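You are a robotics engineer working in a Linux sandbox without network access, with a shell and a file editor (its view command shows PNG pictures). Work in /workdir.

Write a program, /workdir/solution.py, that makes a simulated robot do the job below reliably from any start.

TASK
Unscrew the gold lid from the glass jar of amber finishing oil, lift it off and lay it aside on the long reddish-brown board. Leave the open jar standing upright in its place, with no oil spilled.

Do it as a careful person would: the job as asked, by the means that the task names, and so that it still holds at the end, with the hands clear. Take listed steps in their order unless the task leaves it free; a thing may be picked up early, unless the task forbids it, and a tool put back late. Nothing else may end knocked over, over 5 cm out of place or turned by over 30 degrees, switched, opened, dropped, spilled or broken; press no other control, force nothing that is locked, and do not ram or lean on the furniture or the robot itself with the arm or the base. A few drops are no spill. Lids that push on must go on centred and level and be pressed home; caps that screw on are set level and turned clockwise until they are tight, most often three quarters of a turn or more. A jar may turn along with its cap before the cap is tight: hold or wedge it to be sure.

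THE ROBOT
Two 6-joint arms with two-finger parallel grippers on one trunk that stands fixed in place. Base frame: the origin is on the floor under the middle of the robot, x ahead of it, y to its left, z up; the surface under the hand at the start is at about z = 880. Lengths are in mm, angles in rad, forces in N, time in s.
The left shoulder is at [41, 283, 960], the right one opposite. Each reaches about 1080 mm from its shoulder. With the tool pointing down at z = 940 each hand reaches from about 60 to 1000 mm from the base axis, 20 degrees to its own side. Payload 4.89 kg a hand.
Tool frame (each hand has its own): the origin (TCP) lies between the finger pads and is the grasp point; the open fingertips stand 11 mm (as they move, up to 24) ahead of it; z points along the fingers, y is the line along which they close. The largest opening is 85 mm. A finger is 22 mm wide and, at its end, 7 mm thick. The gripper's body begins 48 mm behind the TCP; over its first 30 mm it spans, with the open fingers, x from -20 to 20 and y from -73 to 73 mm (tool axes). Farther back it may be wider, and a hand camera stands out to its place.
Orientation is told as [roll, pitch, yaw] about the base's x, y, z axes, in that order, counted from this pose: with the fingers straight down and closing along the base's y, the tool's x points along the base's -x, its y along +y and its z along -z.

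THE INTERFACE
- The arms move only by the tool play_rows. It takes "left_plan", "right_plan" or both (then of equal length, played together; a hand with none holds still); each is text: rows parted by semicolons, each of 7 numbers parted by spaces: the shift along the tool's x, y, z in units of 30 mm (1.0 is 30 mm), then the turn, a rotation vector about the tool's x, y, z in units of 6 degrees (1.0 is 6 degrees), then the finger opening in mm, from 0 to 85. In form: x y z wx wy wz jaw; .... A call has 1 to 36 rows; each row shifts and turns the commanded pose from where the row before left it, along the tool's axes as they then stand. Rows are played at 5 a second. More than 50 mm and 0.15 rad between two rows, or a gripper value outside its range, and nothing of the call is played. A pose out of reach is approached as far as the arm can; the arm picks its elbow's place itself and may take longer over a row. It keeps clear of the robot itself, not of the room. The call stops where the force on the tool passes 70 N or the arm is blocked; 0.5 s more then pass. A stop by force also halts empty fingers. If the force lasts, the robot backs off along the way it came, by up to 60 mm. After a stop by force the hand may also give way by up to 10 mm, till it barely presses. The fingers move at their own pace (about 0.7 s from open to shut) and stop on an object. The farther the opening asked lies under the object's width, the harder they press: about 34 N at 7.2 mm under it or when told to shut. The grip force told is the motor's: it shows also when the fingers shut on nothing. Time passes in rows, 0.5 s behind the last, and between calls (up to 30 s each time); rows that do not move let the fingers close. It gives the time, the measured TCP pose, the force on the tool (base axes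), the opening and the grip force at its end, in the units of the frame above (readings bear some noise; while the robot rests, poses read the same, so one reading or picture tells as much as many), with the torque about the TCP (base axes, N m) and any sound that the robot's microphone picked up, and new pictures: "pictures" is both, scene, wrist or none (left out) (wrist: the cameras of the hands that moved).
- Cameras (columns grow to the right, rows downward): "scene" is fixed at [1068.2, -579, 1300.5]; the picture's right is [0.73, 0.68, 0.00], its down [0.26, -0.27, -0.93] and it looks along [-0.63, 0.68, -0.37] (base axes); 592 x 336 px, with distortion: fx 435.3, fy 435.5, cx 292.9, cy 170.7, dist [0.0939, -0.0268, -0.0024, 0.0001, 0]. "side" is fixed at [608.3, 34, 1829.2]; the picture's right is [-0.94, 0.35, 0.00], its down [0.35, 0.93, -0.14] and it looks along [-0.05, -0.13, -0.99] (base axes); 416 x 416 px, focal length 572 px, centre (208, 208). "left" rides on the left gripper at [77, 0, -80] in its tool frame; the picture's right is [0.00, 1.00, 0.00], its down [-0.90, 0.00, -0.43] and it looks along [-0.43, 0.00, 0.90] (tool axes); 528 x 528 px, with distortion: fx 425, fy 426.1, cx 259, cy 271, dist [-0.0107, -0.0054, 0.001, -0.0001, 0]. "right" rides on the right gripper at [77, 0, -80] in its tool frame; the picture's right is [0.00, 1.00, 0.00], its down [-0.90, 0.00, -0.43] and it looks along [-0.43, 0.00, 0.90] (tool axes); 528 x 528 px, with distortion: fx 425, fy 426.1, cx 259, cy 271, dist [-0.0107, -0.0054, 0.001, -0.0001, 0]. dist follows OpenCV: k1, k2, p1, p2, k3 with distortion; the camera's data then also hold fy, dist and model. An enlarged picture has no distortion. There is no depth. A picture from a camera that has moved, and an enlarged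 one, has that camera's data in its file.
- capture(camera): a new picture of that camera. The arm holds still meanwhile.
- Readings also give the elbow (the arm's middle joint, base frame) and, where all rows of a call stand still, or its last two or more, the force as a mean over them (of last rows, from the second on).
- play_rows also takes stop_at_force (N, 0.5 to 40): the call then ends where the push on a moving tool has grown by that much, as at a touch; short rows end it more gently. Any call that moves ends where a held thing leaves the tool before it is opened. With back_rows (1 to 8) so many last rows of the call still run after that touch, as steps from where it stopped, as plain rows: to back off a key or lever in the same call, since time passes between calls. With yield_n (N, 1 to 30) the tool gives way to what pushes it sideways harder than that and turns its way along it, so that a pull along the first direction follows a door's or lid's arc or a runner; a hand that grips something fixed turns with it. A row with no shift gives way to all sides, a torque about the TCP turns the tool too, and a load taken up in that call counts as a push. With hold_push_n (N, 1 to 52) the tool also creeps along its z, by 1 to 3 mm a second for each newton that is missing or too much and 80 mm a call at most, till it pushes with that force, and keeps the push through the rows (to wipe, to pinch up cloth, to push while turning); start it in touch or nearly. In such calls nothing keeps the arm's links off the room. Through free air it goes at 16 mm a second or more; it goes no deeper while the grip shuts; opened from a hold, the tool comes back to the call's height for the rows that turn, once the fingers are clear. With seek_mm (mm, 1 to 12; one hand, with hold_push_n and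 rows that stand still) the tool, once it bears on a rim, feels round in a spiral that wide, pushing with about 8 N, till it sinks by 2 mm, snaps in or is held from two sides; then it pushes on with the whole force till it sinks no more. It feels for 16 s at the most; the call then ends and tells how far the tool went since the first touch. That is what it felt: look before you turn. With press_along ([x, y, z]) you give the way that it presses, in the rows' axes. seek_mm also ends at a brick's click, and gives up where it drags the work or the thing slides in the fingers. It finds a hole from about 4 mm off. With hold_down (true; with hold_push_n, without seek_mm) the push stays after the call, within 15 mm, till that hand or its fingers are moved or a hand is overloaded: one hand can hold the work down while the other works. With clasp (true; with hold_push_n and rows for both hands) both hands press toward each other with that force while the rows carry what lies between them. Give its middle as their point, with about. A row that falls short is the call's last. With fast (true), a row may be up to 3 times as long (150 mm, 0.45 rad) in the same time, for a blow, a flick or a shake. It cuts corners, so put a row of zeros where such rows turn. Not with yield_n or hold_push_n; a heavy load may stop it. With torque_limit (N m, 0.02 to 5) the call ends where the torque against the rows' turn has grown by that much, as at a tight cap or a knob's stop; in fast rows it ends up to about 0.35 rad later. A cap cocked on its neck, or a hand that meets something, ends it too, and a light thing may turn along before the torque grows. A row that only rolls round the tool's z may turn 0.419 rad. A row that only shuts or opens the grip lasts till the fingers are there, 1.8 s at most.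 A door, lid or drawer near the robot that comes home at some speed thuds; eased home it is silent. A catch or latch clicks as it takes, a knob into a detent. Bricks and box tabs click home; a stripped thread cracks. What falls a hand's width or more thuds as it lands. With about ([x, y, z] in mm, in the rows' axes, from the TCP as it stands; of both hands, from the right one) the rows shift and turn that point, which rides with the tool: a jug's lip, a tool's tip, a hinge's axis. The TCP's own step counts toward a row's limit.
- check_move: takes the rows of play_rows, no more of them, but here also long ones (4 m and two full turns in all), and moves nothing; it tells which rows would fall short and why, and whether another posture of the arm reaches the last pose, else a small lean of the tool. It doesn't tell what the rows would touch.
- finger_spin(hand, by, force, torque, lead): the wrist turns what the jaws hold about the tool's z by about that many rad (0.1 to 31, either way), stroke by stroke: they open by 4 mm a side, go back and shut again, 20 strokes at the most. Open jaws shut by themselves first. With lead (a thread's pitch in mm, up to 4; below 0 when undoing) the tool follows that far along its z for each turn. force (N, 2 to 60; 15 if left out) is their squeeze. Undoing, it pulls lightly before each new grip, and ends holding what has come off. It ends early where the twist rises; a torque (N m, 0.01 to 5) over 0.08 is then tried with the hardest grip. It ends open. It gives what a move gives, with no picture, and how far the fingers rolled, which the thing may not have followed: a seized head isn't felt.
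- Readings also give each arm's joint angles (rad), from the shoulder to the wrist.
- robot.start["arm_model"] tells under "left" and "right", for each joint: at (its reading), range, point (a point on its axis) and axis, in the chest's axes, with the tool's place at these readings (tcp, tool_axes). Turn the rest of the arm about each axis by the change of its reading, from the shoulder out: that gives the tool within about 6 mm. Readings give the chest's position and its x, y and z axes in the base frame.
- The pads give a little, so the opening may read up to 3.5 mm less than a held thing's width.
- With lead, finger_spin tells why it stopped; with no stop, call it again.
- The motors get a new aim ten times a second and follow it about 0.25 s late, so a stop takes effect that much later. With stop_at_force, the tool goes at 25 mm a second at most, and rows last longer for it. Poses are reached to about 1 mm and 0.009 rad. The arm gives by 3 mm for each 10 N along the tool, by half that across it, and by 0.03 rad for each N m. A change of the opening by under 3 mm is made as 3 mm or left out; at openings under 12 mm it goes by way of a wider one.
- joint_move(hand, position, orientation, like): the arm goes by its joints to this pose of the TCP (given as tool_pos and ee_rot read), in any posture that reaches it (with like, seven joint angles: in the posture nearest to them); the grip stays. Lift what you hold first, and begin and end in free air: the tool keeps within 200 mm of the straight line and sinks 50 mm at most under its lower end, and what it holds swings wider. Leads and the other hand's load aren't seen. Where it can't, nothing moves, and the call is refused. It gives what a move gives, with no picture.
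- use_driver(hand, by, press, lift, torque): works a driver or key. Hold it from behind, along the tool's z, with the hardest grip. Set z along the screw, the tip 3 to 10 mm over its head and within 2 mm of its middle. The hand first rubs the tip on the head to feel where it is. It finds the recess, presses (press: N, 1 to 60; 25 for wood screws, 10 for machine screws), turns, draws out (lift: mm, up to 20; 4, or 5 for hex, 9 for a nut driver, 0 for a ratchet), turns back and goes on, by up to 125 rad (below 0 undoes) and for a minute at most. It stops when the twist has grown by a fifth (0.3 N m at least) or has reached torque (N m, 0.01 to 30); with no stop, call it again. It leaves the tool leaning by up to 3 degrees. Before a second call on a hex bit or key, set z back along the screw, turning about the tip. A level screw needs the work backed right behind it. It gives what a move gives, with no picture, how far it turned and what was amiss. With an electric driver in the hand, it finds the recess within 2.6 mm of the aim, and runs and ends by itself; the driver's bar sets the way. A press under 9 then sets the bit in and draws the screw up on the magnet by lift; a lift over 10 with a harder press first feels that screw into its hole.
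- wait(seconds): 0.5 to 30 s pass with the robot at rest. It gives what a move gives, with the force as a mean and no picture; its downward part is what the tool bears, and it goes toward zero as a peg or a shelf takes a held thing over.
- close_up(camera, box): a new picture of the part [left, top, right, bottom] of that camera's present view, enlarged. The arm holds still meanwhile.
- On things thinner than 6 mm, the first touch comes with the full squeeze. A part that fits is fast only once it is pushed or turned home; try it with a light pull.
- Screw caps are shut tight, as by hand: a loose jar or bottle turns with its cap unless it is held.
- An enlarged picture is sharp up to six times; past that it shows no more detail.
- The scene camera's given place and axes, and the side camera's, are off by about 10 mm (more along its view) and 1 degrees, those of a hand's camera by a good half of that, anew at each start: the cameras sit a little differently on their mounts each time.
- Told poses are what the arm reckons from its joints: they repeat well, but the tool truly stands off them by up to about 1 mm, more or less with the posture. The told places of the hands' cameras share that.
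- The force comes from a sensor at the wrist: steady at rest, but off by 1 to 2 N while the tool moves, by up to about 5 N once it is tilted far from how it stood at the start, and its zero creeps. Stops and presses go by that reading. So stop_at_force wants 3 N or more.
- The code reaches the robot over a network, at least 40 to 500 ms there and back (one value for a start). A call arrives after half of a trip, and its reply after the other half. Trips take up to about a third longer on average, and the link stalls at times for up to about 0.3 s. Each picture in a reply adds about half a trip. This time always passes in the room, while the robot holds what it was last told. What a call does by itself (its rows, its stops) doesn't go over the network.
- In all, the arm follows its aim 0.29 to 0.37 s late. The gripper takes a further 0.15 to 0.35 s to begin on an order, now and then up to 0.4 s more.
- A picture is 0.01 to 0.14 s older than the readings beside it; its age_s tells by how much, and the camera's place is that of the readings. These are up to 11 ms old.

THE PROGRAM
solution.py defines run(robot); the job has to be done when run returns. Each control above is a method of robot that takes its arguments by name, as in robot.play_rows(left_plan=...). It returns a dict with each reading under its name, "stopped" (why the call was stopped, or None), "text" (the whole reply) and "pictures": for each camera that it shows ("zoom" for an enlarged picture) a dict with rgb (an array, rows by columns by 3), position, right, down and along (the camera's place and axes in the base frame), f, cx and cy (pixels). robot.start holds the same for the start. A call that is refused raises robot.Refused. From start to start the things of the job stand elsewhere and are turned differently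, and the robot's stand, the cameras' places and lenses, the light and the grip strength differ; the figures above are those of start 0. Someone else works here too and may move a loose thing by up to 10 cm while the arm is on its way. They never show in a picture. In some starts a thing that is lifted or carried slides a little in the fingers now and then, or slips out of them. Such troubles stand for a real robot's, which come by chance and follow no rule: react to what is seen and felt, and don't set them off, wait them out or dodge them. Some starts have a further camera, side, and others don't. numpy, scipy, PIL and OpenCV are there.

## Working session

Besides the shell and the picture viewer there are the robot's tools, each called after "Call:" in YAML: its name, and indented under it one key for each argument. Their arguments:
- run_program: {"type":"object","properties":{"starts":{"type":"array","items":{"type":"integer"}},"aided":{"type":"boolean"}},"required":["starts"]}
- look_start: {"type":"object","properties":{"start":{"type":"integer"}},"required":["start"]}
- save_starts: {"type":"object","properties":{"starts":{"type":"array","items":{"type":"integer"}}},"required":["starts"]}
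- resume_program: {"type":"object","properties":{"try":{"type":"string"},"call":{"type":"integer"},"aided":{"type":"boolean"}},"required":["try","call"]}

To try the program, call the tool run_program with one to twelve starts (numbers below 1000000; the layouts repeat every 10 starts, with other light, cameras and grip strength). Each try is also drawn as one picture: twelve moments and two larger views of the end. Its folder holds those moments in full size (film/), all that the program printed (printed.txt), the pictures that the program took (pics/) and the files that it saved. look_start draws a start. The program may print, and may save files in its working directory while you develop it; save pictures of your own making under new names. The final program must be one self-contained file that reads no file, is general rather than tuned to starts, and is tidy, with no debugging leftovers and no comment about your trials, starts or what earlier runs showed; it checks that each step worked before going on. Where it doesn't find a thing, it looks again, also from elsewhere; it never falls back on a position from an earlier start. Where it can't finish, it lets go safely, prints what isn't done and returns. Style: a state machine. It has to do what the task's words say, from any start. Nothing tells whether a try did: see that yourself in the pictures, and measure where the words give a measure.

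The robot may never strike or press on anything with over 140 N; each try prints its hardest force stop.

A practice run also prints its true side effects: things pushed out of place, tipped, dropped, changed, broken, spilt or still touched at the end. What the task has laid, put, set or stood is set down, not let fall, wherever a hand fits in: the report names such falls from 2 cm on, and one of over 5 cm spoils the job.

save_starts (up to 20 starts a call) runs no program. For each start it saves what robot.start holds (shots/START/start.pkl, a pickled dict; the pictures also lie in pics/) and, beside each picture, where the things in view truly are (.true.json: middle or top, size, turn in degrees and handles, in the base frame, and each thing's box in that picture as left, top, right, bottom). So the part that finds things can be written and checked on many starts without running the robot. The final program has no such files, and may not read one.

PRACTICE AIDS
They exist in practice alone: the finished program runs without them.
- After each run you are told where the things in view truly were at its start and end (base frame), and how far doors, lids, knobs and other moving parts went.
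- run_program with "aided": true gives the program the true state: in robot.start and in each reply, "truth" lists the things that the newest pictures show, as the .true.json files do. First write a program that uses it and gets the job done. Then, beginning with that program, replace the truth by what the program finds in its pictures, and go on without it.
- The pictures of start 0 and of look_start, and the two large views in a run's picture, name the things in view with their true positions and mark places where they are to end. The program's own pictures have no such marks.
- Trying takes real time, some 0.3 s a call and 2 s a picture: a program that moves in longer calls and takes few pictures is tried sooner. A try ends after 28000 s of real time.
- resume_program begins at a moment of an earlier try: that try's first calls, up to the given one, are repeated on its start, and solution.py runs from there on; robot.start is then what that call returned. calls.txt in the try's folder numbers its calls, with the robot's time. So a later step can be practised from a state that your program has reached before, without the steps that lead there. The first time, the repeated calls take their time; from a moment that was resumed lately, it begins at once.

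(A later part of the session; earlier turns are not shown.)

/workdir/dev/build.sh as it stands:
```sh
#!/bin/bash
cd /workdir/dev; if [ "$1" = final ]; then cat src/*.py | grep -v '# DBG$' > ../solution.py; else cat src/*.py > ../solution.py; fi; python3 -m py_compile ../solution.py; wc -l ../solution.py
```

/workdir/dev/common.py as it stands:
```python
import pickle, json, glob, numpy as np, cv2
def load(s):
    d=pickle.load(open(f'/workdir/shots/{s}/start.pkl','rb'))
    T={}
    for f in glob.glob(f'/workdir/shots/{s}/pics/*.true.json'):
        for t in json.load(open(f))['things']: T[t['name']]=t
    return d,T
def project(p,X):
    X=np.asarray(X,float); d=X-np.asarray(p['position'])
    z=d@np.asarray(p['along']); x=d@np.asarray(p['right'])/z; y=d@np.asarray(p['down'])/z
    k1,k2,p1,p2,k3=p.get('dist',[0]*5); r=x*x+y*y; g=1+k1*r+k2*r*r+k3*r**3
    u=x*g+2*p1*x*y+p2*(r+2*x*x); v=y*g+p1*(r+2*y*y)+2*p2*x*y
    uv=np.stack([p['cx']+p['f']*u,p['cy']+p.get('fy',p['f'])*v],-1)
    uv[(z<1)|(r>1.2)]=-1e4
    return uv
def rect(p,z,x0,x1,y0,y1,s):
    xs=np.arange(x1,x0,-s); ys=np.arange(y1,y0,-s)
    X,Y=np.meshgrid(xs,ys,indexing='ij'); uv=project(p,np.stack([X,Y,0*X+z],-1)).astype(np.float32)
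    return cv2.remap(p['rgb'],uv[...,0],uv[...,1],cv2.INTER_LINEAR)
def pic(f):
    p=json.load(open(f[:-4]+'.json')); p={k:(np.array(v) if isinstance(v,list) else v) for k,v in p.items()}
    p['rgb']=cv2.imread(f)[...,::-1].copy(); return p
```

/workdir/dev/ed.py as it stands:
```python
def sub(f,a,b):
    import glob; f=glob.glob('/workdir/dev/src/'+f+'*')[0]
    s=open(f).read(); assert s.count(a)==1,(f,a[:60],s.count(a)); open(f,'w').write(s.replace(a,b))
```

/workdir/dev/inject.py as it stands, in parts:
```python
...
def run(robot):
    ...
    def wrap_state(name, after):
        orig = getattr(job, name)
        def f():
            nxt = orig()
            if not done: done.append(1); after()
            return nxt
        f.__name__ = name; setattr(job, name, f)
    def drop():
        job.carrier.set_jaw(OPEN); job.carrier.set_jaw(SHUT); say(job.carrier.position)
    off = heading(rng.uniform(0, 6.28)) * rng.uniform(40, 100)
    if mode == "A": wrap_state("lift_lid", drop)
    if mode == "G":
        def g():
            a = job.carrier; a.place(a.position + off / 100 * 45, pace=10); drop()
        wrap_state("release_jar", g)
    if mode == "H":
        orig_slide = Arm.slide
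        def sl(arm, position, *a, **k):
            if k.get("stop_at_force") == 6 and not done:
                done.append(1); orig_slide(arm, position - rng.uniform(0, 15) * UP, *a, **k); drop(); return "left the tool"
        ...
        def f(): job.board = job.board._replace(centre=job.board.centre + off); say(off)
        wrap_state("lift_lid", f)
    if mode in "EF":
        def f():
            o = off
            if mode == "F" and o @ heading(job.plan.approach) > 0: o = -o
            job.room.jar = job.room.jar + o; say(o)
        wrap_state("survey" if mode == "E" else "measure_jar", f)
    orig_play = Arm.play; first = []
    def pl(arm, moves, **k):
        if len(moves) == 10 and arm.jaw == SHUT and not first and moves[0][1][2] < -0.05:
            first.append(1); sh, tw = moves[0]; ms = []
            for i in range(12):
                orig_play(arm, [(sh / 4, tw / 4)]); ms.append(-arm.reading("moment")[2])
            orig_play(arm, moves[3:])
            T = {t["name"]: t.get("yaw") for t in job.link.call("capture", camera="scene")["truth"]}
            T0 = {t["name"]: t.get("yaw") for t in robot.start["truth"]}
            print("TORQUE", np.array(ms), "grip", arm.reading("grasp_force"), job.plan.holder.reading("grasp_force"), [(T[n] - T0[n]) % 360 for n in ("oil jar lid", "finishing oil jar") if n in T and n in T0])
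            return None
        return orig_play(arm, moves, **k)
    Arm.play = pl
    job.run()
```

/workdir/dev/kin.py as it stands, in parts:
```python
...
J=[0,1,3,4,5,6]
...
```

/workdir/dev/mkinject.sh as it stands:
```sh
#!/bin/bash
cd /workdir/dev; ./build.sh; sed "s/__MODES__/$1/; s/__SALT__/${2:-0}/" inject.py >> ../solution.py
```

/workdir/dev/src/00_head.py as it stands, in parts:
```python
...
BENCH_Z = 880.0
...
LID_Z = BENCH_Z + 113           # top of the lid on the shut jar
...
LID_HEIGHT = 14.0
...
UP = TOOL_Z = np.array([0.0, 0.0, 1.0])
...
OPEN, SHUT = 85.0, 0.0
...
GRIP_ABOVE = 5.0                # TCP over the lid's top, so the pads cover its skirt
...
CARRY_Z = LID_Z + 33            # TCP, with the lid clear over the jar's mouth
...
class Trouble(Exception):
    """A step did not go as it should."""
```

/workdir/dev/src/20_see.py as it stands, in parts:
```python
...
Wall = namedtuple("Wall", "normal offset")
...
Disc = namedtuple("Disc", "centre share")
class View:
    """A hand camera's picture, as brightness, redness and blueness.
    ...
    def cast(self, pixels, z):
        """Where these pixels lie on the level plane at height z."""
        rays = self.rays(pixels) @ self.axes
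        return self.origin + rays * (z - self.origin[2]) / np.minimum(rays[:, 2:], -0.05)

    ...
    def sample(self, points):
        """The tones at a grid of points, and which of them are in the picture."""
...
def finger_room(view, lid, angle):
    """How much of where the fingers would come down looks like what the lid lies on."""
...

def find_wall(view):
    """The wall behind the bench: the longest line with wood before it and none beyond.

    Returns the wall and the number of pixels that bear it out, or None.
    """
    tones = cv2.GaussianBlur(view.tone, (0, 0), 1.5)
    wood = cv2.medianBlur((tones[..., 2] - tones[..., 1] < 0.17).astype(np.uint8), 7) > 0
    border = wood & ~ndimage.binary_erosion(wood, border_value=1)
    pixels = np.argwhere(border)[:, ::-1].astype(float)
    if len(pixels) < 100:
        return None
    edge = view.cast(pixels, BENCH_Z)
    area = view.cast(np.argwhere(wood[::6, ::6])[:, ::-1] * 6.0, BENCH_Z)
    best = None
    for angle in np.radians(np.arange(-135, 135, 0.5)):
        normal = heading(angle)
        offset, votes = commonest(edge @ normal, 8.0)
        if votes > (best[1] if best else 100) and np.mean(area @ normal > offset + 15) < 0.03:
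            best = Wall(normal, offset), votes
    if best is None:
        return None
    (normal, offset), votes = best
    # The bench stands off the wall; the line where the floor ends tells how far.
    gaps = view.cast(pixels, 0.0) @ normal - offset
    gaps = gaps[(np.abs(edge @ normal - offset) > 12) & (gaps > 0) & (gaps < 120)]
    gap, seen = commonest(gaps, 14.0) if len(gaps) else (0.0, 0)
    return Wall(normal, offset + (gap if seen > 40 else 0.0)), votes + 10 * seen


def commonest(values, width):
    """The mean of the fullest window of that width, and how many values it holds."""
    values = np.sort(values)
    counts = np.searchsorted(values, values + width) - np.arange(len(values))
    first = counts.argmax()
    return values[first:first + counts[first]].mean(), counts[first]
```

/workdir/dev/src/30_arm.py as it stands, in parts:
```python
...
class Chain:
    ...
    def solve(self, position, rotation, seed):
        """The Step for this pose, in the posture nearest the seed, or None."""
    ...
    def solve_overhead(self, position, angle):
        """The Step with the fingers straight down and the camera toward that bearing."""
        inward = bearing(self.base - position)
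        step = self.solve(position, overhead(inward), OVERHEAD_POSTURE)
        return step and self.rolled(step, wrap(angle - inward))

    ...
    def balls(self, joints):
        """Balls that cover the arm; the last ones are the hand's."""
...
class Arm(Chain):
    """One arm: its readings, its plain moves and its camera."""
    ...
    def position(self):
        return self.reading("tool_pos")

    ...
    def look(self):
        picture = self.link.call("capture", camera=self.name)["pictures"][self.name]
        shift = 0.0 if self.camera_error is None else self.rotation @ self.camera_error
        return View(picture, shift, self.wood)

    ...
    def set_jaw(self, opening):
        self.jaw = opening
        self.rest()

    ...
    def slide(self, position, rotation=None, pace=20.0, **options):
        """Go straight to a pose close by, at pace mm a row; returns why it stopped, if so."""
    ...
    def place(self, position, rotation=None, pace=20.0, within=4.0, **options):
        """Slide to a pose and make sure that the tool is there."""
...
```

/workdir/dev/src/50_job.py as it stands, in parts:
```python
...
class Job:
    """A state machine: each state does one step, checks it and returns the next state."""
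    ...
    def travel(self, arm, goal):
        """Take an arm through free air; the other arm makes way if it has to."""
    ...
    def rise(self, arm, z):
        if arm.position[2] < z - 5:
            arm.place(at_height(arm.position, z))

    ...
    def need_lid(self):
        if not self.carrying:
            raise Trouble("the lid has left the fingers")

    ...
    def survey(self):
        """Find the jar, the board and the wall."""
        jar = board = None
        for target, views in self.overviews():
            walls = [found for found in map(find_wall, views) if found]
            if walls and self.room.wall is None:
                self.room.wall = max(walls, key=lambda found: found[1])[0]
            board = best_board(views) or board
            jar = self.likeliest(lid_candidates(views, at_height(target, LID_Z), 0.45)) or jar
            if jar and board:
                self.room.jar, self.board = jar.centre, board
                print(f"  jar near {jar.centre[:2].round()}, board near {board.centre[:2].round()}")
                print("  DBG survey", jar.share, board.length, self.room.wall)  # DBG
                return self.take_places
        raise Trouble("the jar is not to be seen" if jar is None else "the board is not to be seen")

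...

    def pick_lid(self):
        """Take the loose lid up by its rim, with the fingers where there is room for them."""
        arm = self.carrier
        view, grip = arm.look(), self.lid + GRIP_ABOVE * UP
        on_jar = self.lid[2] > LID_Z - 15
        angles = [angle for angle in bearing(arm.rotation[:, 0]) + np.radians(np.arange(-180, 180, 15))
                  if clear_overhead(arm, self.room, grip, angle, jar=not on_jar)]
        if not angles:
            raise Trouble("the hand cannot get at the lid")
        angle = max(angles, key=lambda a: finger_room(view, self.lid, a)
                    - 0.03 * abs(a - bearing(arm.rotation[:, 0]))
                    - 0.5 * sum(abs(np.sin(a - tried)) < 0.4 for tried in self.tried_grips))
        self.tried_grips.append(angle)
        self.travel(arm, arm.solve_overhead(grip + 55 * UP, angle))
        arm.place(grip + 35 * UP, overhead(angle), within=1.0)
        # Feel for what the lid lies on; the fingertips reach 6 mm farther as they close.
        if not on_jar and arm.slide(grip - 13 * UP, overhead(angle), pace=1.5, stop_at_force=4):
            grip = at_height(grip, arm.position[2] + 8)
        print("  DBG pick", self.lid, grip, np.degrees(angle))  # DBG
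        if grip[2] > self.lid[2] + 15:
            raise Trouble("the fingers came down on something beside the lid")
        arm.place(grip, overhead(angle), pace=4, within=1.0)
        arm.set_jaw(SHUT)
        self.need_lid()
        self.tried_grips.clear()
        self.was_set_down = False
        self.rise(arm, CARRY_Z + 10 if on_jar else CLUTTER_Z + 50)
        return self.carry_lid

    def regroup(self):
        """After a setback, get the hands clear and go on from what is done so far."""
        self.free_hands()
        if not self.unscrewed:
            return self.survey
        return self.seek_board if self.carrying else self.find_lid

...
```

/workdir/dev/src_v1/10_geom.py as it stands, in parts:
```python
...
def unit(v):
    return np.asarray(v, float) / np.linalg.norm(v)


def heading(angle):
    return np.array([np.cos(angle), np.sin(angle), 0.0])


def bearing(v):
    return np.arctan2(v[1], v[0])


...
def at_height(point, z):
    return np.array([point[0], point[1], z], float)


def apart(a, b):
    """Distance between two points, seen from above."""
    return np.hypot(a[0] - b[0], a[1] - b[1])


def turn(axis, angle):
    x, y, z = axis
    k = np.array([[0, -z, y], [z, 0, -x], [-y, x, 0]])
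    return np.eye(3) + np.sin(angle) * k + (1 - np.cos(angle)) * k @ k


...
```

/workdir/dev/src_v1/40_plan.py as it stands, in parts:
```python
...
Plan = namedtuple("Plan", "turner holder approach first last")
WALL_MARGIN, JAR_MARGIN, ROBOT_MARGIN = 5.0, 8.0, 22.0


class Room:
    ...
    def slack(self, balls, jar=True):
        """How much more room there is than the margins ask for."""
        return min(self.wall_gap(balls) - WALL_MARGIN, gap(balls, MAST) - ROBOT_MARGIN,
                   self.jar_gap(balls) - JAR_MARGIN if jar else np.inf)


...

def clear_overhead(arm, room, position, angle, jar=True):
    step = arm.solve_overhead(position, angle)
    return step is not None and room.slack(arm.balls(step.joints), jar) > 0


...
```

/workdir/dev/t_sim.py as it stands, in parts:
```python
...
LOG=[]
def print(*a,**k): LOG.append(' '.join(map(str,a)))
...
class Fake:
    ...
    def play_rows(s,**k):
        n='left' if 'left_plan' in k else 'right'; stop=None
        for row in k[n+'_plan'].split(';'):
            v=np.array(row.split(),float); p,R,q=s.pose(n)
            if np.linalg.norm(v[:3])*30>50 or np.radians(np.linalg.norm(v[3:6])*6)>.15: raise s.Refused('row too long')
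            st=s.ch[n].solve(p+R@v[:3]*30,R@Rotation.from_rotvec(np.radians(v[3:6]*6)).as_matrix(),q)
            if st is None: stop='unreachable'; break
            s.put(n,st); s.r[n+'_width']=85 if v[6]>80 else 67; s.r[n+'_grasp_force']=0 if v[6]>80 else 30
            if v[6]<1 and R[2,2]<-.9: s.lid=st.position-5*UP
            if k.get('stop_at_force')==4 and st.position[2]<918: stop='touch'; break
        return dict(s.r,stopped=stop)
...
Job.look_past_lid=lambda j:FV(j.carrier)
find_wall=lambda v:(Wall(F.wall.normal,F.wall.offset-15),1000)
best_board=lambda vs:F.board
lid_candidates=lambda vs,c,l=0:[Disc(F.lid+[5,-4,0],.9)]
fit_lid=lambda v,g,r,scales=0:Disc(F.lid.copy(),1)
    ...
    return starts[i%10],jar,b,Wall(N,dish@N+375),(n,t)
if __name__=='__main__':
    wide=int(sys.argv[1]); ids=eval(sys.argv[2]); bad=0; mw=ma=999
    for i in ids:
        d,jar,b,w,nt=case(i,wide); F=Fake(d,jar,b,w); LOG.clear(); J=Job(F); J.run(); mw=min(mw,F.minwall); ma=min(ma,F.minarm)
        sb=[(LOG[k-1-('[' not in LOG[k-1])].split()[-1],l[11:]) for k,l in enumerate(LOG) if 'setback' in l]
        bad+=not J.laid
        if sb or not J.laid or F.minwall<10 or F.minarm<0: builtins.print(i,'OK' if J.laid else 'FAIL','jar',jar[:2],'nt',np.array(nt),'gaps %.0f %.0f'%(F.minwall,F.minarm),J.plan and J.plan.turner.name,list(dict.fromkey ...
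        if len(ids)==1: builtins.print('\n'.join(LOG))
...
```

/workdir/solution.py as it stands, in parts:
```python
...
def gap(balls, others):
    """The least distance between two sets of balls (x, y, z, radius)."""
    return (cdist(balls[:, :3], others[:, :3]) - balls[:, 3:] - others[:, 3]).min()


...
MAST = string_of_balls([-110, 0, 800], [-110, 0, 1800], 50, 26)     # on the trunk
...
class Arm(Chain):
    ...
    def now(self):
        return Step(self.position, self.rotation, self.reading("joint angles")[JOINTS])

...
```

View /tmp/a.png

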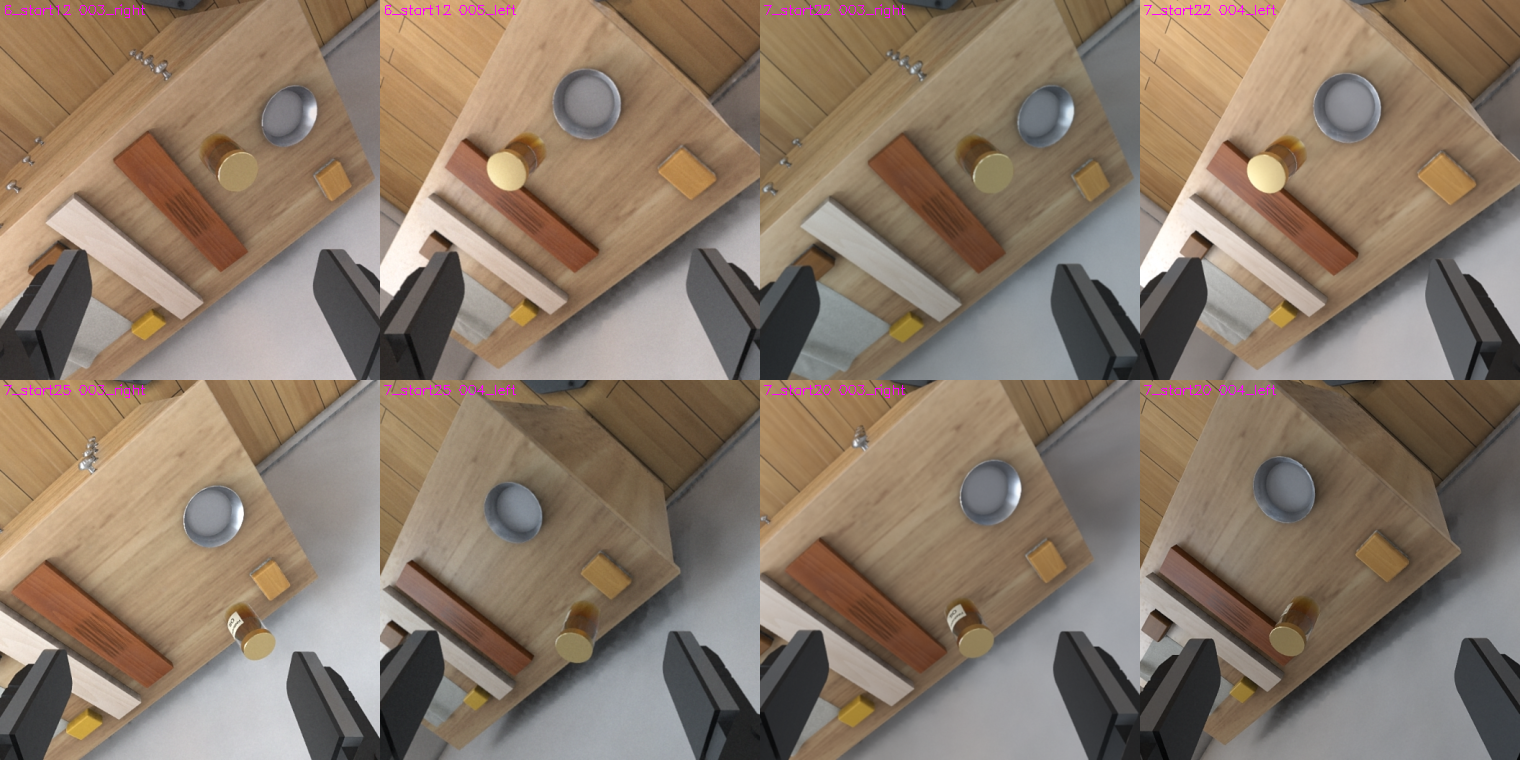

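```bash
cd /workdir/dev; python3 - <<'EOF'
from ed import sub
s=open('src/20_see.py').read()
a=s.index('def find_wall(view):'); b=s.index('def commonest(')
s=s[:a]+'''def is_wood(tones):
    return tones[..., 2] - tones[..., 1] < 0.17


def find_wall(views):
    """The wall behind the bench, or None; if its foot does not show, the bench's back edge."""
    edges = [edge for edge in map(back_edge, views) if edge]
    if not edges:
        return None
    gaps = [behind for _, behind in edges if behind is not None] or [0.0]
    return Wall(unit(sum(line.normal for line, _ in edges)),
                np.mean([line.offset for line, _ in edges]) + np.mean(gaps))


def back_edge(view):
    """The longest line with wood before it and none beyond, or None.

    Returns it with how far behind it the floor ends (None if that is not seen).
    """
    wood = cv2.medianBlur(is_wood(cv2.GaussianBlur(view.tone, (0, 0), 1.5)).astype(np.uint8), 7) > 0
    border = wood & ~ndimage.binary_erosion(wood, border_value=1)
    pixels = np.argwhere(border)[:, ::-1].astype(float)
    if len(pixels) < 100:
        return None
    edge, floor = view.cast(pixels, BENCH_Z), view.cast(pixels, 0.0)
    area = view.cast(np.argwhere(wood[::6, ::6])[:, ::-1] * 6.0, BENCH_Z)
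    line, most = None, 150
    for angle in np.radians(np.arange(-135, 135, 0.5)):
        normal = heading(angle)
        offset, votes = commonest(edge @ normal, 8.0)
        if votes > most and np.mean(area @ normal > offset + 15) < 0.03:
            line, most = Wall(normal, offset), votes
    if line is None:
        return None
    beyond, inside = view.sample(floor[:, None] + np.arange(50, 900, 50)[:, None] * line.normal)
    bare = (is_wood(beyond) & inside).sum(1) < 2
    gaps = floor @ line.normal - line.offset
    gaps = gaps[bare & (np.abs(edge @ line.normal - line.offset) > 12) & (gaps > 0) & (gaps < 120)]
    behind, seen = commonest(gaps, 14.0) if len(gaps) else (0.0, 0)
    return line, behind if seen > 25 else None


'''+s[b:]
open('src/20_see.py','w').write(s)
sub('50','''            walls = [found for found in map(find_wall, views) if found]
            if walls and self.room.wall is None:
                self.room.wall = max(walls, key=lambda found: found[1])[0]
''','''            self.room.wall = find_wall(views) or self.room.wall
''')
sub('40','WALL_MARGIN, JAR_MARGIN, ROBOT_MARGIN = 5.0, 8.0, 22.0\n','''WALL_MARGIN = 1.0       # on top of the skirting board, at which the wall is measured
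JAR_MARGIN, ROBOT_MARGIN = 8.0, 22.0
''')
s=open('t_sim.py').read()
s=s.replace("find_wall=lambda v:(Wall(F.wall.normal,F.wall.offset-15),1000)","find_wall=lambda v:Wall(F.wall.normal,F.wall.offset-12)\nfinger_room=lambda *a:1")
s=s.replace("J=Job(F); J.run();","J=Job(F); hook(J,F,i); J.run();")
s=s.replace("if __name__","""def hook(J,F,i):
    if len(sys.argv)<4: return
    r=np.random.default_rng(i+999); o=J.release_jar
    def release_jar():
        n=o(); J.carrier.set_jaw(OPEN); F.floor=891
        while 1:
            p=at_height(F.jar+(F.board.centre-F.jar)*r.uniform(0,1)+r.normal(0,70,3),894)
            if apart(p,F.jar)>69 and p@N<F.wall.offset-100: break
        F.lid=p; LOG.append('drop %s d=%.0f'%(p,apart(p,F.jar))); F.drop=LOG[-1]; return n
    J.release_jar=release_jar
if __name__""")
s=s.replace("st.position[2]<918","st.position[2]<(918 if v[6]<1 else 891)").replace("if 'setback' in l]","if 'setback' in l and 'left the fingers' not in l]").replace("[:2],flush","[:2],getattr(F,'drop',''),flush")
s=s.replace("lid_candidates=lambda vs,c,l=0:[Disc(F.lid+[5,-4,0],.9)]","lid_candidates=lambda vs,c,l=0:[Disc(F.lid+[5,-4,0],.9)]")
open('t_sim.py','w').write(s)
EOF
cat > t_wall.py <<'EOF'
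from common import *
import sys,re
exec(''.join(open(f).read() for f in sorted(glob.glob('src/[0-2]*.py'))))
W=[700,750,750,700,750,800,750,750,750,700]
for run in sorted(sum((glob.glob('../runs/'+a) for a in sys.argv[1:]),[])):
    TW=W[int(run.split('start')[1])%10]
    vs=[View(pic(f)) for f in sorted(glob.glob(run+'/pics/00[1-9]*.png'))[:2]]
    w=find_wall(vs); p=np.array([TW*.7071+300,TW*.7071-300,0]); print('%s:%d'%(run[17:],w.offset-p@w.normal),[e[1] and round(e[1]) for e in map(back_edge,vs)],end=' ')
EOF
(python3 t_wall.py '00[4567]*' > /tmp/w.txt 2>&1 & timeout 560 python3 t_sim.py 0 'range(80)' drop > /tmp/sim0.txt 2>&1; wait); cat /tmp/w.txt; echo; cut -c1-260 /tmp/sim0.txt | tail -30
```

```text
0:-9 [68, 66] 5:-12 [71, 61] 1:-21 [54, None] 2:-24 [61, 50] 3:-6 [79, 62] 4:-27 [67, 60] 6:-19 [65, 70] 7:0 [69, 79] 8:2 [82, 73] 9:-17 [63, 63] 10:-31 [50, 66] 11:-16 [68, 63] 12:-15 [73, 57] 13:-1 [75, 74] 14:-1 [79, 67] 15:-9 [76, 69] 16:-11 [59, 70] 17:-5 [86, 64] 18:-15 [72, 67] 19:-12 [81, 61] 20:-12 [75, 59] 21:-4 [64, 70] 22:-7 [73, 73] 23:-11 [61, 67] 24:-5 [73, 67] 25:-15 [69, 67] 26:4 [69, 70] 27:-6 [68, 69] 28:-5 [77, 77] 29:-4 [73, 63] 30:-18 [65, 68] 31:-16 [67, 66] 
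8 FAIL jar [729. 154.] nt [250.  97.] gaps 13 1 left [('pick_lid', 'the hand cannot get at the lid')] drop [641. 147. 894.] d=89
11 FAIL jar [604. -56.] nt [ 62. 156.] gaps 171 1 right [('pick_lid', 'the hand cannot get at the lid')] drop [ 583. -124.  894.] d=71
15 FAIL jar [687. 174.] nt [184. 102.] gaps 34 1 left [('pick_lid', 'the hand cannot get at the lid')] drop [657.  90. 894.] d=89
22 FAIL jar [649. 153.] nt [192.  41.] gaps 79 1 right [('pick_lid', 'the hand cannot get at the lid')] drop [566. 167. 894.] d=84
27 FAIL jar [476. -22.] nt [-53.  92.] gaps 200 1 right [('pick_lid', 'the hand cannot get at the lid')] drop [543.  27. 894.] d=82
28 FAIL jar [768. 130.] nt [211. 191.] gaps 53 1 left [('pick_lid', 'the hand cannot get at the lid')] drop [816.  50. 894.] d=94
35 OK jar [ 472. -181.] nt [-119.  152.] gaps -14 1 right [] drop [655. -86. 894.] d=206
36 FAIL jar [653. 100.] nt [207.  82.] gaps 67 1 right [('pick_lid', 'the hand cannot get at the lid')] drop [683.  30. 894.] d=76
37 FAIL jar [569. 138.] nt [125.  44.] gaps 76 1 right [('carry_lid', 'the right hand has no clear way'), ('regroup', 'the right hand was stopped: unreachable')] drop [661. 210. 894.] d=117
38 FAIL jar [ 553. -141.] nt [-34. 181.] gaps 159 1 right [('pick_lid', 'the hand cannot get at the lid')] drop [ 639. -123.  894.] d=88
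39 FAIL jar [580. 130.] nt [78. 59.] gaps 156 1 right [('pick_lid', 'the hand cannot get at the lid')] drop [519.  92. 894.] d=71
44 FAIL jar [544. -57.] nt [-31. 115.] gaps 146 1 right [('pick_lid', 'the hand cannot get at the lid')] drop [623. -36. 894.] d=81
47 FAIL jar [653. 104.] nt [160. 128.] gaps 96 1 right [('pick_lid', 'the hand cannot get at the lid')] drop [695. 163. 894.] d=72
48 FAIL jar [617. -16.] nt [ 99. 138.] gaps 159 1 right [('pick_lid', 'the hand cannot get at the lid')] drop [688. -34. 894.] d=73
50 FAIL jar [722. 148.] nt [191. 145.] gaps 72 1 left [('pick_lid', 'the hand cannot get at the lid')] drop [669.  77. 894.] d=89
51 FAIL jar [625. 150.] nt [173.  76.] gaps 100 1 right [('pick_lid', 'the hand cannot get at the lid')] drop [673.  82. 894.] d=83
52 FAIL jar [647.  82.] nt [ 91. 139.] gaps 158 1 right [('pick_lid', 'the hand cannot get at the lid')] drop [860.  33. 894.] d=219
65 OK jar [575. -17.] nt [ 70. 109.] gaps -14 1 right [] drop [678. -69. 894.] d=115
69 FAIL jar [650. -17.] nt [ 73. 212.] gaps 107 1 right [('pick_lid', 'the hand cannot get at the lid')] drop [692. -85. 894.] d=80
failed 17 of 80 least wall gap -14, arm gap 1
```

```bash
cd /workdir/dev; python3 - <<'EOF'
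from ed import sub
sub('40','''def clear_overhead(arm, room, position, angle, jar=True):
    step = arm.solve_overhead(position, angle)
    return step is not None and room.slack(arm.balls(step.joints), jar) > 0
''','''def picking_rotation(arm, room, grip, angle):
    """The tool's rotation for a grip from above, leaning off the jar if need be, or None."""
    upright = arm.solve_overhead(grip, angle)
    for lean in (0.0, 0.17, -0.17, 0.33, -0.33):
        step = upright and arm.solve(grip, upright.rotation @ turn([0, 1, 0], lean), upright.joints)
        if step and room.slack(arm.balls(step.joints), jar=grip[2] < LID_Z - 10) > 0:
            return step.rotation
    return None
''')
s=open('src/50_job.py').read()
a=s.index('    def pick_lid(self):'); b=s.index('    def regroup(self):')
s=s[:a]+'''    def pick_lid(self):
        """Take the loose lid up by its rim, with the fingers where there is room for them."""
        arm = self.carrier
        view, grip, facing = arm.look(), self.lid + GRIP_ABOVE * UP, bearing(arm.rotation[:, 0])
        on_jar = grip[2] >= LID_Z - 10
        grips = {angle: picking_rotation(arm, self.room, grip, angle)
                 for angle in facing + np.radians(np.arange(-180, 180, 15))}
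        angle = max((angle for angle in grips if grips[angle] is not None), default=None,
                    key=lambda a: finger_room(view, self.lid, a) - 0.03 * abs(a - facing) - 2 * grips[a][2, 2]
                    - 0.5 * sum(abs(np.sin(a - tried)) < 0.4 for tried in self.tried_grips))
        if angle is None:
            raise Trouble("the hand cannot get at the lid")
        self.tried_grips.append(angle)
        rotation, above = grips[angle], at_height(grip, max(CARRY_Z, grip[2] + 50))
        self.travel(arm, arm.solve_overhead(above, angle))
        arm.place(above, rotation)
        arm.place(grip + 35 * UP, rotation, within=1.0)
        # Feel for what the lid lies on; the fingertips reach 6 mm farther as they close.
        if not on_jar and arm.slide(grip - 13 * UP, rotation, pace=1.5, stop_at_force=4):
            grip = at_height(grip, arm.position[2] + 8)
        print("  DBG pick", self.lid, grip, np.degrees(angle), np.arccos(-rotation[2, 2]))  # DBG
        if grip[2] > max(self.lid[2], BENCH_Z + LID_HEIGHT) + 15:
            raise Trouble("the fingers came down on something beside the lid")
        arm.place(grip, rotation, pace=4, within=1.0, **({"stop_at_force": 4} if on_jar else {}))
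        arm.set_jaw(SHUT)
        self.need_lid()
        self.tried_grips.clear()
        self.was_set_down = False
        self.rise(arm, above[2])
        return self.carry_lid

'''+s[b:]
open('src/50_job.py','w').write(s)
s=open('inject.py').read()
a=s.index('    orig_play = Arm.play; first'); b=s.index('    job.run()')
s=s[:a]+s[b:]
s=s.replace('''    if mode == "G":''','''    if mode == "I":
        def g():
            a = job.carrier; a.place(a.position + unit(off) * 76, pace=10); drop()
        wrap_state("release_jar", g)
    if mode == "G":''')
open('inject.py','w').write(s)
EOF
./mkinject.sh IIH 3; (timeout 560 python3 t_sim.py 0 '[8,11,15,22,27,28,36,37,38]' drop > /tmp/sim0.txt 2>&1 & timeout 560 python3 t_sim.py 0 '[39,44,47,48,50,51,52,69,20]' drop > /tmp/sim1.txt 2>&1; wait); cut -c1-260 /tmp/sim[01].txt
```

```text
1283 ../solution.py
37 FAIL jar [569. 138.] nt [125.  44.] gaps 105 1 right [('pick_lid', 'the right hand cannot reach where it has to go')] drop [661. 210. 894.] d=117
failed 1 of 9 least wall gap 13, arm gap 1
47 FAIL jar [653. 104.] nt [160. 128.] gaps 96 1 right [('pick_lid', 'the hand cannot get at the lid')] drop [695. 163. 894.] d=72
52 FAIL jar [647.  82.] nt [ 91. 139.] gaps 158 1 right [('pick_lid', 'the hand cannot get at the lid')] drop [860.  33. 894.] d=219
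failed 2 of 9 least wall gap 14, arm gap 1
```

Call:
run_program:
  starts: [14,15,16,17,19]
  aided: true

```text
start 14: the program ran to its end; ended at 282 s after 170 calls; force stops 0; side effects: none; picture: runs/012_start14/film.png
truly, at the start (base frame, mm): finishing oil jar middle [526.0, -86.0, 935.0], turned -46.0 degrees; cherry board middle [739.0, -138.0, 889.0], turned 45.0 degrees; oil jar lid middle [526.0, -86.0, 986.0], turned -46.0 degrees; oil dish middle [484.0, 46.0, 895.0], turned 45.0 degrees; waxing block middle [615.0, 205.0, 892.0], turned 45.0 degrees
truly, at the end (base frame, mm): finishing oil jar middle [526.0, -86.0, 935.0], turned -46.0 degrees; cherry board middle [739.0, -138.0, 889.0], turned 45.0 degrees; oil jar lid middle [533.0, 16.0, 907.0], turned -134.0 degrees; oil dish middle [484.0, 46.0, 895.0], turned 45.0 degrees
truly, parts that move: top finishing chest drawer slides from 0 (shut) to 373 (open) mm: 0 at the start, 0 to 0 on the way, 0 at the end
setback INJECT I [ 528.9  -10.7 1026.2]
  setback: the lid has left the fingers
  the lid is not where it was expected
  setback: the lid is not to be seen
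  setback: the lid is not to be seen
  setback: the lid is not to be seen
  setback: the lid is not to be seen
  setback: the lid is not to be seen
Not done: the lid is off the jar, but was not seen lying on the board.

start 15: the program ran to its end; ended at 124 s after 71 calls; force stops 0; side effects: none; picture: runs/012_start15/film.png
truly, at the start (base frame, mm): finishing oil jar middle [710.0, 225.0, 935.0], turned 80.0 degrees; cherry board middle [739.0, -67.0, 889.0], turned 45.0 degrees; waxing block middle [615.0, 276.0, 892.0], turned 45.0 degrees; oil jar lid middle [710.0, 225.0, 986.0], turned 80.0 degrees; oil dish middle [484.0, 117.0, 895.0], turned 45.0 degrees; rough-faced maple board middle [817.0, -145.0, 891.0], turned 45.0 degrees
truly, at the end (base frame, mm): finishing oil jar middle [709.0, 226.0, 935.0], turned 81.0 degrees; cherry board middle [739.0, -67.0, 889.0], turned 45.0 degrees; oil jar lid middle [695.0, -111.0, 906.0], turned 151.0 degrees; oil dish middle [484.0, 117.0, 895.0], turned 45.0 degrees; rough-faced maple board middle [817.0, -145.0, 891.0], turned 45.0 degrees; oiling block middle [799.0, -304.0, 893.0], turned 135.0 degrees; waxing block middle [615.0, 276.0, 892.0], turned 45.0 degrees; beeswax block middle [997.0, -106.0, 893.0], turned 135.0 degrees; cotton rag middle [1001.0, -315.0, 883.0], its own corners [[821.0, -318.0, 881.0], [993.0, -488.0, 882.0], [1177.0, -311.0, 881.0], [1004.0, -136.0, 880.0]], 96% lying open
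truly, parts that move: top finishing chest drawer slides from 0 (shut) to 373 (open) mm: 0 at the start, 0 to 0 on the way, 0 at the end
  setback: the left hand was stopped: stopped in row 8 (left hand): the arm was blocked (forearm on something outside); the commanded pose is now the measured one
Done: the lid lies on the board and the open jar stands in its place.

start 16: the program ran to its end; ended at 149 s after 76 calls; force stops 0; side effects: none; picture: runs/012_start16/film.png
truly, at the start (base frame, mm): finishing oil jar middle [450.0, -78.0, 935.0], turned -10.0 degrees; cherry board middle [706.0, -16.0, 889.0], turned -128.0 degrees; waxing block middle [580.0, 240.0, 892.0], turned 45.0 degrees; oil dish middle [449.0, 81.0, 895.0], turned 45.0 degrees; oil jar lid middle [450.0, -78.0, 986.0], turned -10.0 degrees; oiling block middle [764.0, -339.0, 893.0], turned 135.0 degrees; rough-faced maple board middle [781.0, -180.0, 891.0], turned 45.0 degrees
truly, at the end (base frame, mm): finishing oil jar middle [450.0, -79.0, 935.0], turned -11.0 degrees; cherry board middle [706.0, -16.0, 889.0], turned -128.0 degrees; oil jar lid middle [704.0, -17.0, 906.0], turned -141.0 degrees; oil dish middle [449.0, 81.0, 895.0], turned 45.0 degrees; rough-faced maple board middle [781.0, -180.0, 891.0], turned 45.0 degrees; beeswax block middle [961.0, -141.0, 893.0], turned 135.0 degrees; waxing block middle [580.0, 240.0, 892.0], turned 45.0 degrees; top finishing chest drawer middle [697.0, -180.0, 748.0], slid to 0.0 (shut 0.0, open 373.0)
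truly, parts that move: top finishing chest drawer slides from 0 (shut) to 373 (open) mm: 0 at the start, 0 to 0 on the way, 0 at the end
setback INJECT H [ 451.1  -69.5 1031.2]
Done: the lid lies on the board and the open jar stands in its place.

start 17: the program ran to its end; ended at 132 s after 77 calls; force stops 0; side effects: none; picture: runs/012_start17/film.png
truly, at the start (base frame, mm): finishing oil jar middle [415.0, -37.0, 935.0], turned -51.0 degrees; cherry board middle [683.0, -78.0, 889.0], turned -154.0 degrees; waxing block middle [580.0, 240.0, 892.0], turned 45.0 degrees; oil jar lid middle [415.0, -37.0, 986.0], turned -51.0 degrees; oil dish middle [449.0, 81.0, 895.0], turned 45.0 degrees; oiling block middle [764.0, -339.0, 893.0], turned 135.0 degrees
truly, at the end (base frame, mm): finishing oil jar middle [416.0, -36.0, 935.0], turned -50.0 degrees; cherry board middle [683.0, -78.0, 889.0], turned -153.0 degrees; oil jar lid middle [687.0, -77.0, 906.0], turned 142.0 degrees; rough-faced maple board middle [781.0, -180.0, 891.0], turned 45.0 degrees; oil dish middle [449.0, 81.0, 895.0], turned 45.0 degrees; oiling block middle [764.0, -339.0, 893.0], turned 135.0 degrees; top finishing chest drawer middle [697.0, -180.0, 748.0], slid to 0.0 (shut 0.0, open 373.0); beeswax block middle [961.0, -141.0, 893.0], turned 135.0 degrees; waxing block middle [580.0, 240.0, 892.0], turned 45.0 degrees; cotton rag middle [965.0, -350.0, 883.0], its own corners [[786.0, -354.0, 881.0], [958.0, -523.0, 882.0], [1142.0, -346.0, 881.0], [969.0, -171.0, 880.0]], 96% lying open
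truly, parts that move: top finishing chest drawer slides from 0 (shut) to 373 (open) mm: 0 at the start, 0 to 0 on the way, 0 at the end; second finishing chest drawer slides from 0 (shut) to 373 (open) mm: 0 at the start, 0 to 0 on the way, 0 at the end
setback INJECT H [ 416.4  -38.8 1013.4]
Done: the lid lies on the board and the open jar stands in its place.

start 19: the program ran to its end; ended at 160 s after 86 calls; force stops 0; side effects: none; picture: runs/012_start19/film.png
truly, at the start (base frame, mm): finishing oil jar middle [610.0, 27.0, 935.0], turned 101.0 degrees; cherry board middle [687.0, -105.0, 889.0], turned 60.0 degrees; oil jar lid middle [610.0, 27.0, 986.0], turned 101.0 degrees; waxing block middle [580.0, 170.0, 892.0], turned 45.0 degrees; oil dish middle [449.0, 11.0, 895.0], turned 45.0 degrees
truly, at the end (base frame, mm): finishing oil jar middle [611.0, 29.0, 935.0], turned 102.0 degrees; cherry board middle [687.0, -105.0, 889.0], turned 60.0 degrees; oil jar lid middle [669.0, -134.0, 906.0], turned 17.0 degrees; rough-faced maple board middle [781.0, -251.0, 891.0], turned 45.0 degrees; oil dish middle [449.0, 11.0, 895.0], turned 45.0 degrees; top finishing chest drawer middle [697.0, -251.0, 748.0], slid to 0.0 (shut 0.0, open 373.0); oiling block middle [764.0, -410.0, 893.0], turned 135.0 degrees; beeswax block middle [961.0, -212.0, 893.0], turned 135.0 degrees; waxing block middle [580.0, 170.0, 892.0], turned 45.0 degrees; cotton rag middle [965.0, -421.0, 883.0], its own corners [[786.0, -424.0, 881.0], [958.0, -594.0, 882.0], [1141.0, -417.0, 881.0], [969.0, -242.0, 880.0]], 96% lying open
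truly, parts that move: top finishing chest drawer slides from 0 (shut) to 373 (open) mm: 0 at the start, 0 to 0 on the way, 0 at the end; second finishing chest drawer slides from 0 (shut) to 373 (open) mm: 0 at the start, 0 to 0 on the way, 0 at the end
setback INJECT I [ 582.3  -40.  1027.6]
  setback: the lid has left the fingers
Done: the lid lies on the board and the open jar stands in its place.
```

```bash
cd /workdir; sed 's/  DBG fit [0-9.]*//g' runs/012_start15/log.txt | cut -c1-200; sed -n 54,71p runs/012_start15/calls.txt | tr '\n' ';'; sed -n '/INJECT/,$p' runs/012_start14/log.txt | head -12; grep "pick " runs/012_start19/log.txt; grep "touch\|inhand" runs/012_start17/log.txt; ls runs/012_start14/pics/*.png | sed -n 15,22p
```

```text
[   0.0 s] survey
  jar near [700. 232.], board near [731. -63.]
  DBG survey 0.8261250257492065 352.88605546197317 Wall(normal=array([0.7 , 0.71, 0.  ]), offset=788.3105345496589)
[   4.3 s] take_places
  the right hand holds, the left hand turns
[   9.7 s] measure_jar
  DBG calib [708.8 225.1  -2.6  -3.9  -1.8] 0.1
  jar at [708.8 225.1]
[  20.4 s] hold_jar
  DBG held [707.9 226.4 993. ] [709.  225.5 948.3] 67.5 34.4
[  32.9 s] unscrew
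  DBG stroke [708.1 226.6 999.2] [ 3.5 -0.4  0. ] [-0.1   0.01 -0.05] 67.2 34.6 pull 7.4 rise 2.1
  DBG stroke [708.  226.1 999.9] [ 3.1 -0.2  3.2] [ 0.14  0.58 -0.07] 67.2 34.7 pull 6.6 rise 1.5
  DBG stroke [ 708.2  226.  1000.2] [1.6 0.6 2.2] [ 0.04  0.15 -0.06] 68.3 35.1 pull 7.7 rise 1.7
  DBG stroke [ 708.4  227.  1001.1] [ 0.2  0.6 -0.6] [-0.1   0.02 -0.01] 67.5 34.8 pull 0.0 rise 4.6
  the lid is free after 280 degrees
[  88.4 s] lift_lid
[  90.6 s] release_jar
  DBG likeness 0.9983955
  setback: the left hand was stopped: stopped in row 8 (left hand): the arm was blocked (forearm on something outside); the commanded pose is now the measured one
[  99.2 s] regroup
[  99.2 s] seek_board
  DBG inhand (array([-0.7, -2.3,  6.4]), 0.8833333333333333) 67.5
  DBG inhand (array([-1.2, -1.5,  7.8]), 0.9166666666666666) 67.5
[ 105.6 s] carry_lid
  DBG inhand (array([-0.4, -1. ,  7.1]), 0.9583333333333334) 66.9
  DBG piece Board(centre=array([ 696.04, -110.15,  899.  ]), axis=array([0.7 , 0.71, 0.  ]), length=98.64139597552338)
[ 108.2 s] set_down
  DBG touch True [ 696.3 -110.3  916.4] [0.5 0.3 1. ]
[ 121.2 s] check_lid
  DBG check Disc(centre=array([ 694.67, -111.6 ,  914.55]), share=1.0) Board(centre=array([743.3 , -61.82, 899.  ]), axis=array([0.7 , 0.71, 0.  ]), length=341.76596416871973)
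  the lid lies on the board, 0 mm from its middle line
Done: the lid lies on the board and the open jar stands in its place.
54 95.4 s capture;55 97.2 s play_rows;56 99.2 s play_rows;57 102.4 s play_rows;58 102.5 s capture;59 105.6 s play_rows;60 105.7 s capture;61 108.2 s play_rows;62 108.2 s capture;63 110.1 s play_rows;64 111.7 s play_rows;65 112.6 s play_rows;66 117.8 s play_rows;67 119.6 s play_rows;68 121.2 s play_rows;69 122.6 s play_rows;70 122.7 s capture;71 124.4 s play_rows;setback INJECT I [ 528.9  -10.7 1026.2]
[ 114.8 s] carry_lid
  setback: the lid has left the fingers
[ 114.8 s] regroup
[ 117.1 s] find_lid
  lid near [533.  22. 904.]
[ 127.1 s] check_lid
  DBG fit 0.45  the lid is not where it was expected
[ 133.2 s] find_lid
  setback: the lid is not to be seen
[ 160.7 s] regroup
[ 164.0 s] find_lid
  DBG pick [581.97 -38.35 893.47] [581.97 -38.35 902.9 ] -120.41238930639439 0.3299999999999999
  DBG fit 0.86  DBG inhand (array([-1.1, -0.9,  6.4]), 0.85) 68.0
  DBG touch True [685.8 -77.  917.2] [ 0.  -0.1  0.3]
runs/012_start14/pics/028_right.png
runs/012_start14/pics/071_left.png
runs/012_start14/pics/082_right.png
runs/012_start14/pics/083_left.png
runs/012_start14/pics/085_right.png
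runs/012_start14/pics/088_right.png
runs/012_start14/pics/089_left.png
runs/012_start14/pics/092_right.png
```

View /workdir/runs/012_start15/film.png

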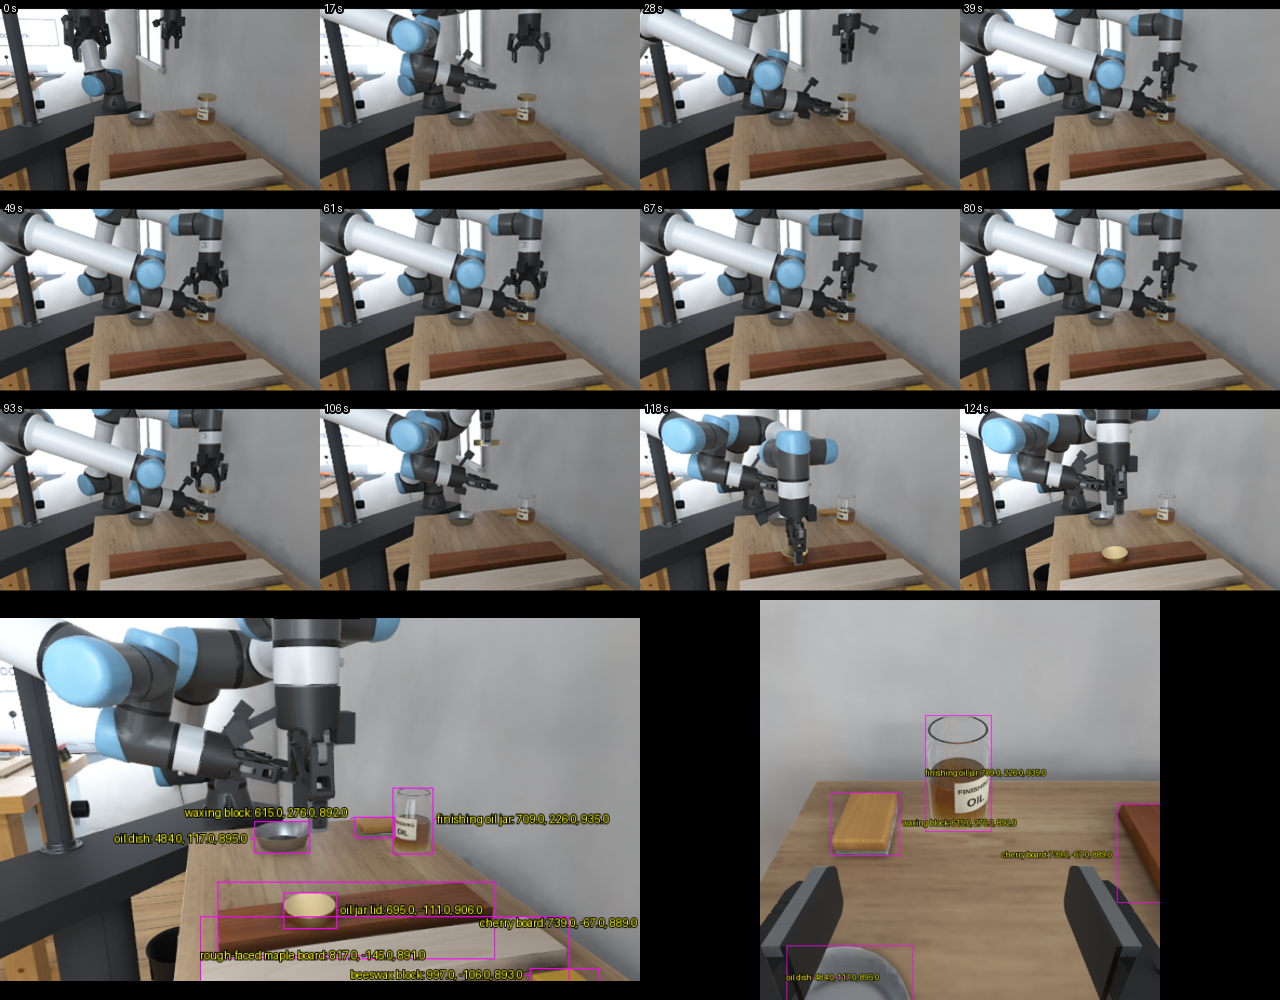

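```bash
cd /workdir; dev/build.sh; cat >> solution.py <<'EOF'

def run(robot):
    import pickle
    j=Job(robot); r,l=j.arms
    a,b=r.balls(r.now.joints),l.balls(l.now.joints)
    D=cdist(a[:,:3],b[:,:3])-a[:,3:]-b[:,3]; i,k=np.unravel_index(D.argmin(),D.shape)
    _b.print(r.now.joints,l.now.joints,r.position,l.position,'gap',D.min(),i,k,a[i],b[k],'mast',gap(b,MAST), 'wall', (b[:,:3]@unit([1,1,0])+b[:,3]).max())
    P=[robot.capture(camera=c)["pictures"][c] for c in ("scene","side")]
    pickle.dump((P,a,b),open("p.pkl","wb"))
EOF
```

```text
1283 ../solution.py
```

Call:
resume_program:
  try: "012_start15"
  call: 56
  aided: true

```text
start 15: the program ran to its end; ended at 100 s after 2 calls; force stops 0; side effects: oil jar/cap is still touched; picture: runs/013_start15/film.png
truly, at the start (base frame, mm): finishing oil jar middle [710.0, 225.0, 935.0], turned 80.0 degrees; cherry board middle [739.0, -67.0, 889.0], turned 45.0 degrees; waxing block middle [615.0, 276.0, 892.0], turned 45.0 degrees; oil jar lid middle [710.0, 225.0, 986.0], turned 80.0 degrees; oil dish middle [484.0, 117.0, 895.0], turned 45.0 degrees; rough-faced maple board middle [817.0, -145.0, 891.0], turned 45.0 degrees
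truly, at the end (base frame, mm): finishing oil jar middle [709.0, 226.0, 935.0], turned 81.0 degrees; cherry board middle [739.0, -67.0, 889.0], turned 45.0 degrees; oil jar lid middle [756.0, 246.0, 1014.0], turned 0.0 degrees; waxing block middle [615.0, 276.0, 892.0], turned 45.0 degrees; oil dish middle [484.0, 117.0, 895.0], turned 45.0 degrees; rough-faced maple board middle [817.0, -145.0, 891.0], turned 45.0 degrees; beeswax block middle [997.0, -106.0, 893.0], turned 135.0 degrees
truly, parts that move: top finishing chest drawer slides from 0 (shut) to 373 (open) mm: 0 at the start, 0 to 0 on the way, 0 at the end
[ 0.52  0.45  1.48  0.09 -1.31 -0.07] [ 0.06  0.53  1.19  1.72  1.57 -1.67] [ 611.4  126.1 1043.1] [ 755.   246.9 1026.3] gap 127.27170710800596 51 49 [ 576.81  156.97 1043.19   14.  ] [ 707.51  254.77 1087.97   28.  ] mast 217.54954627231518 wall 803.5167249112153
```

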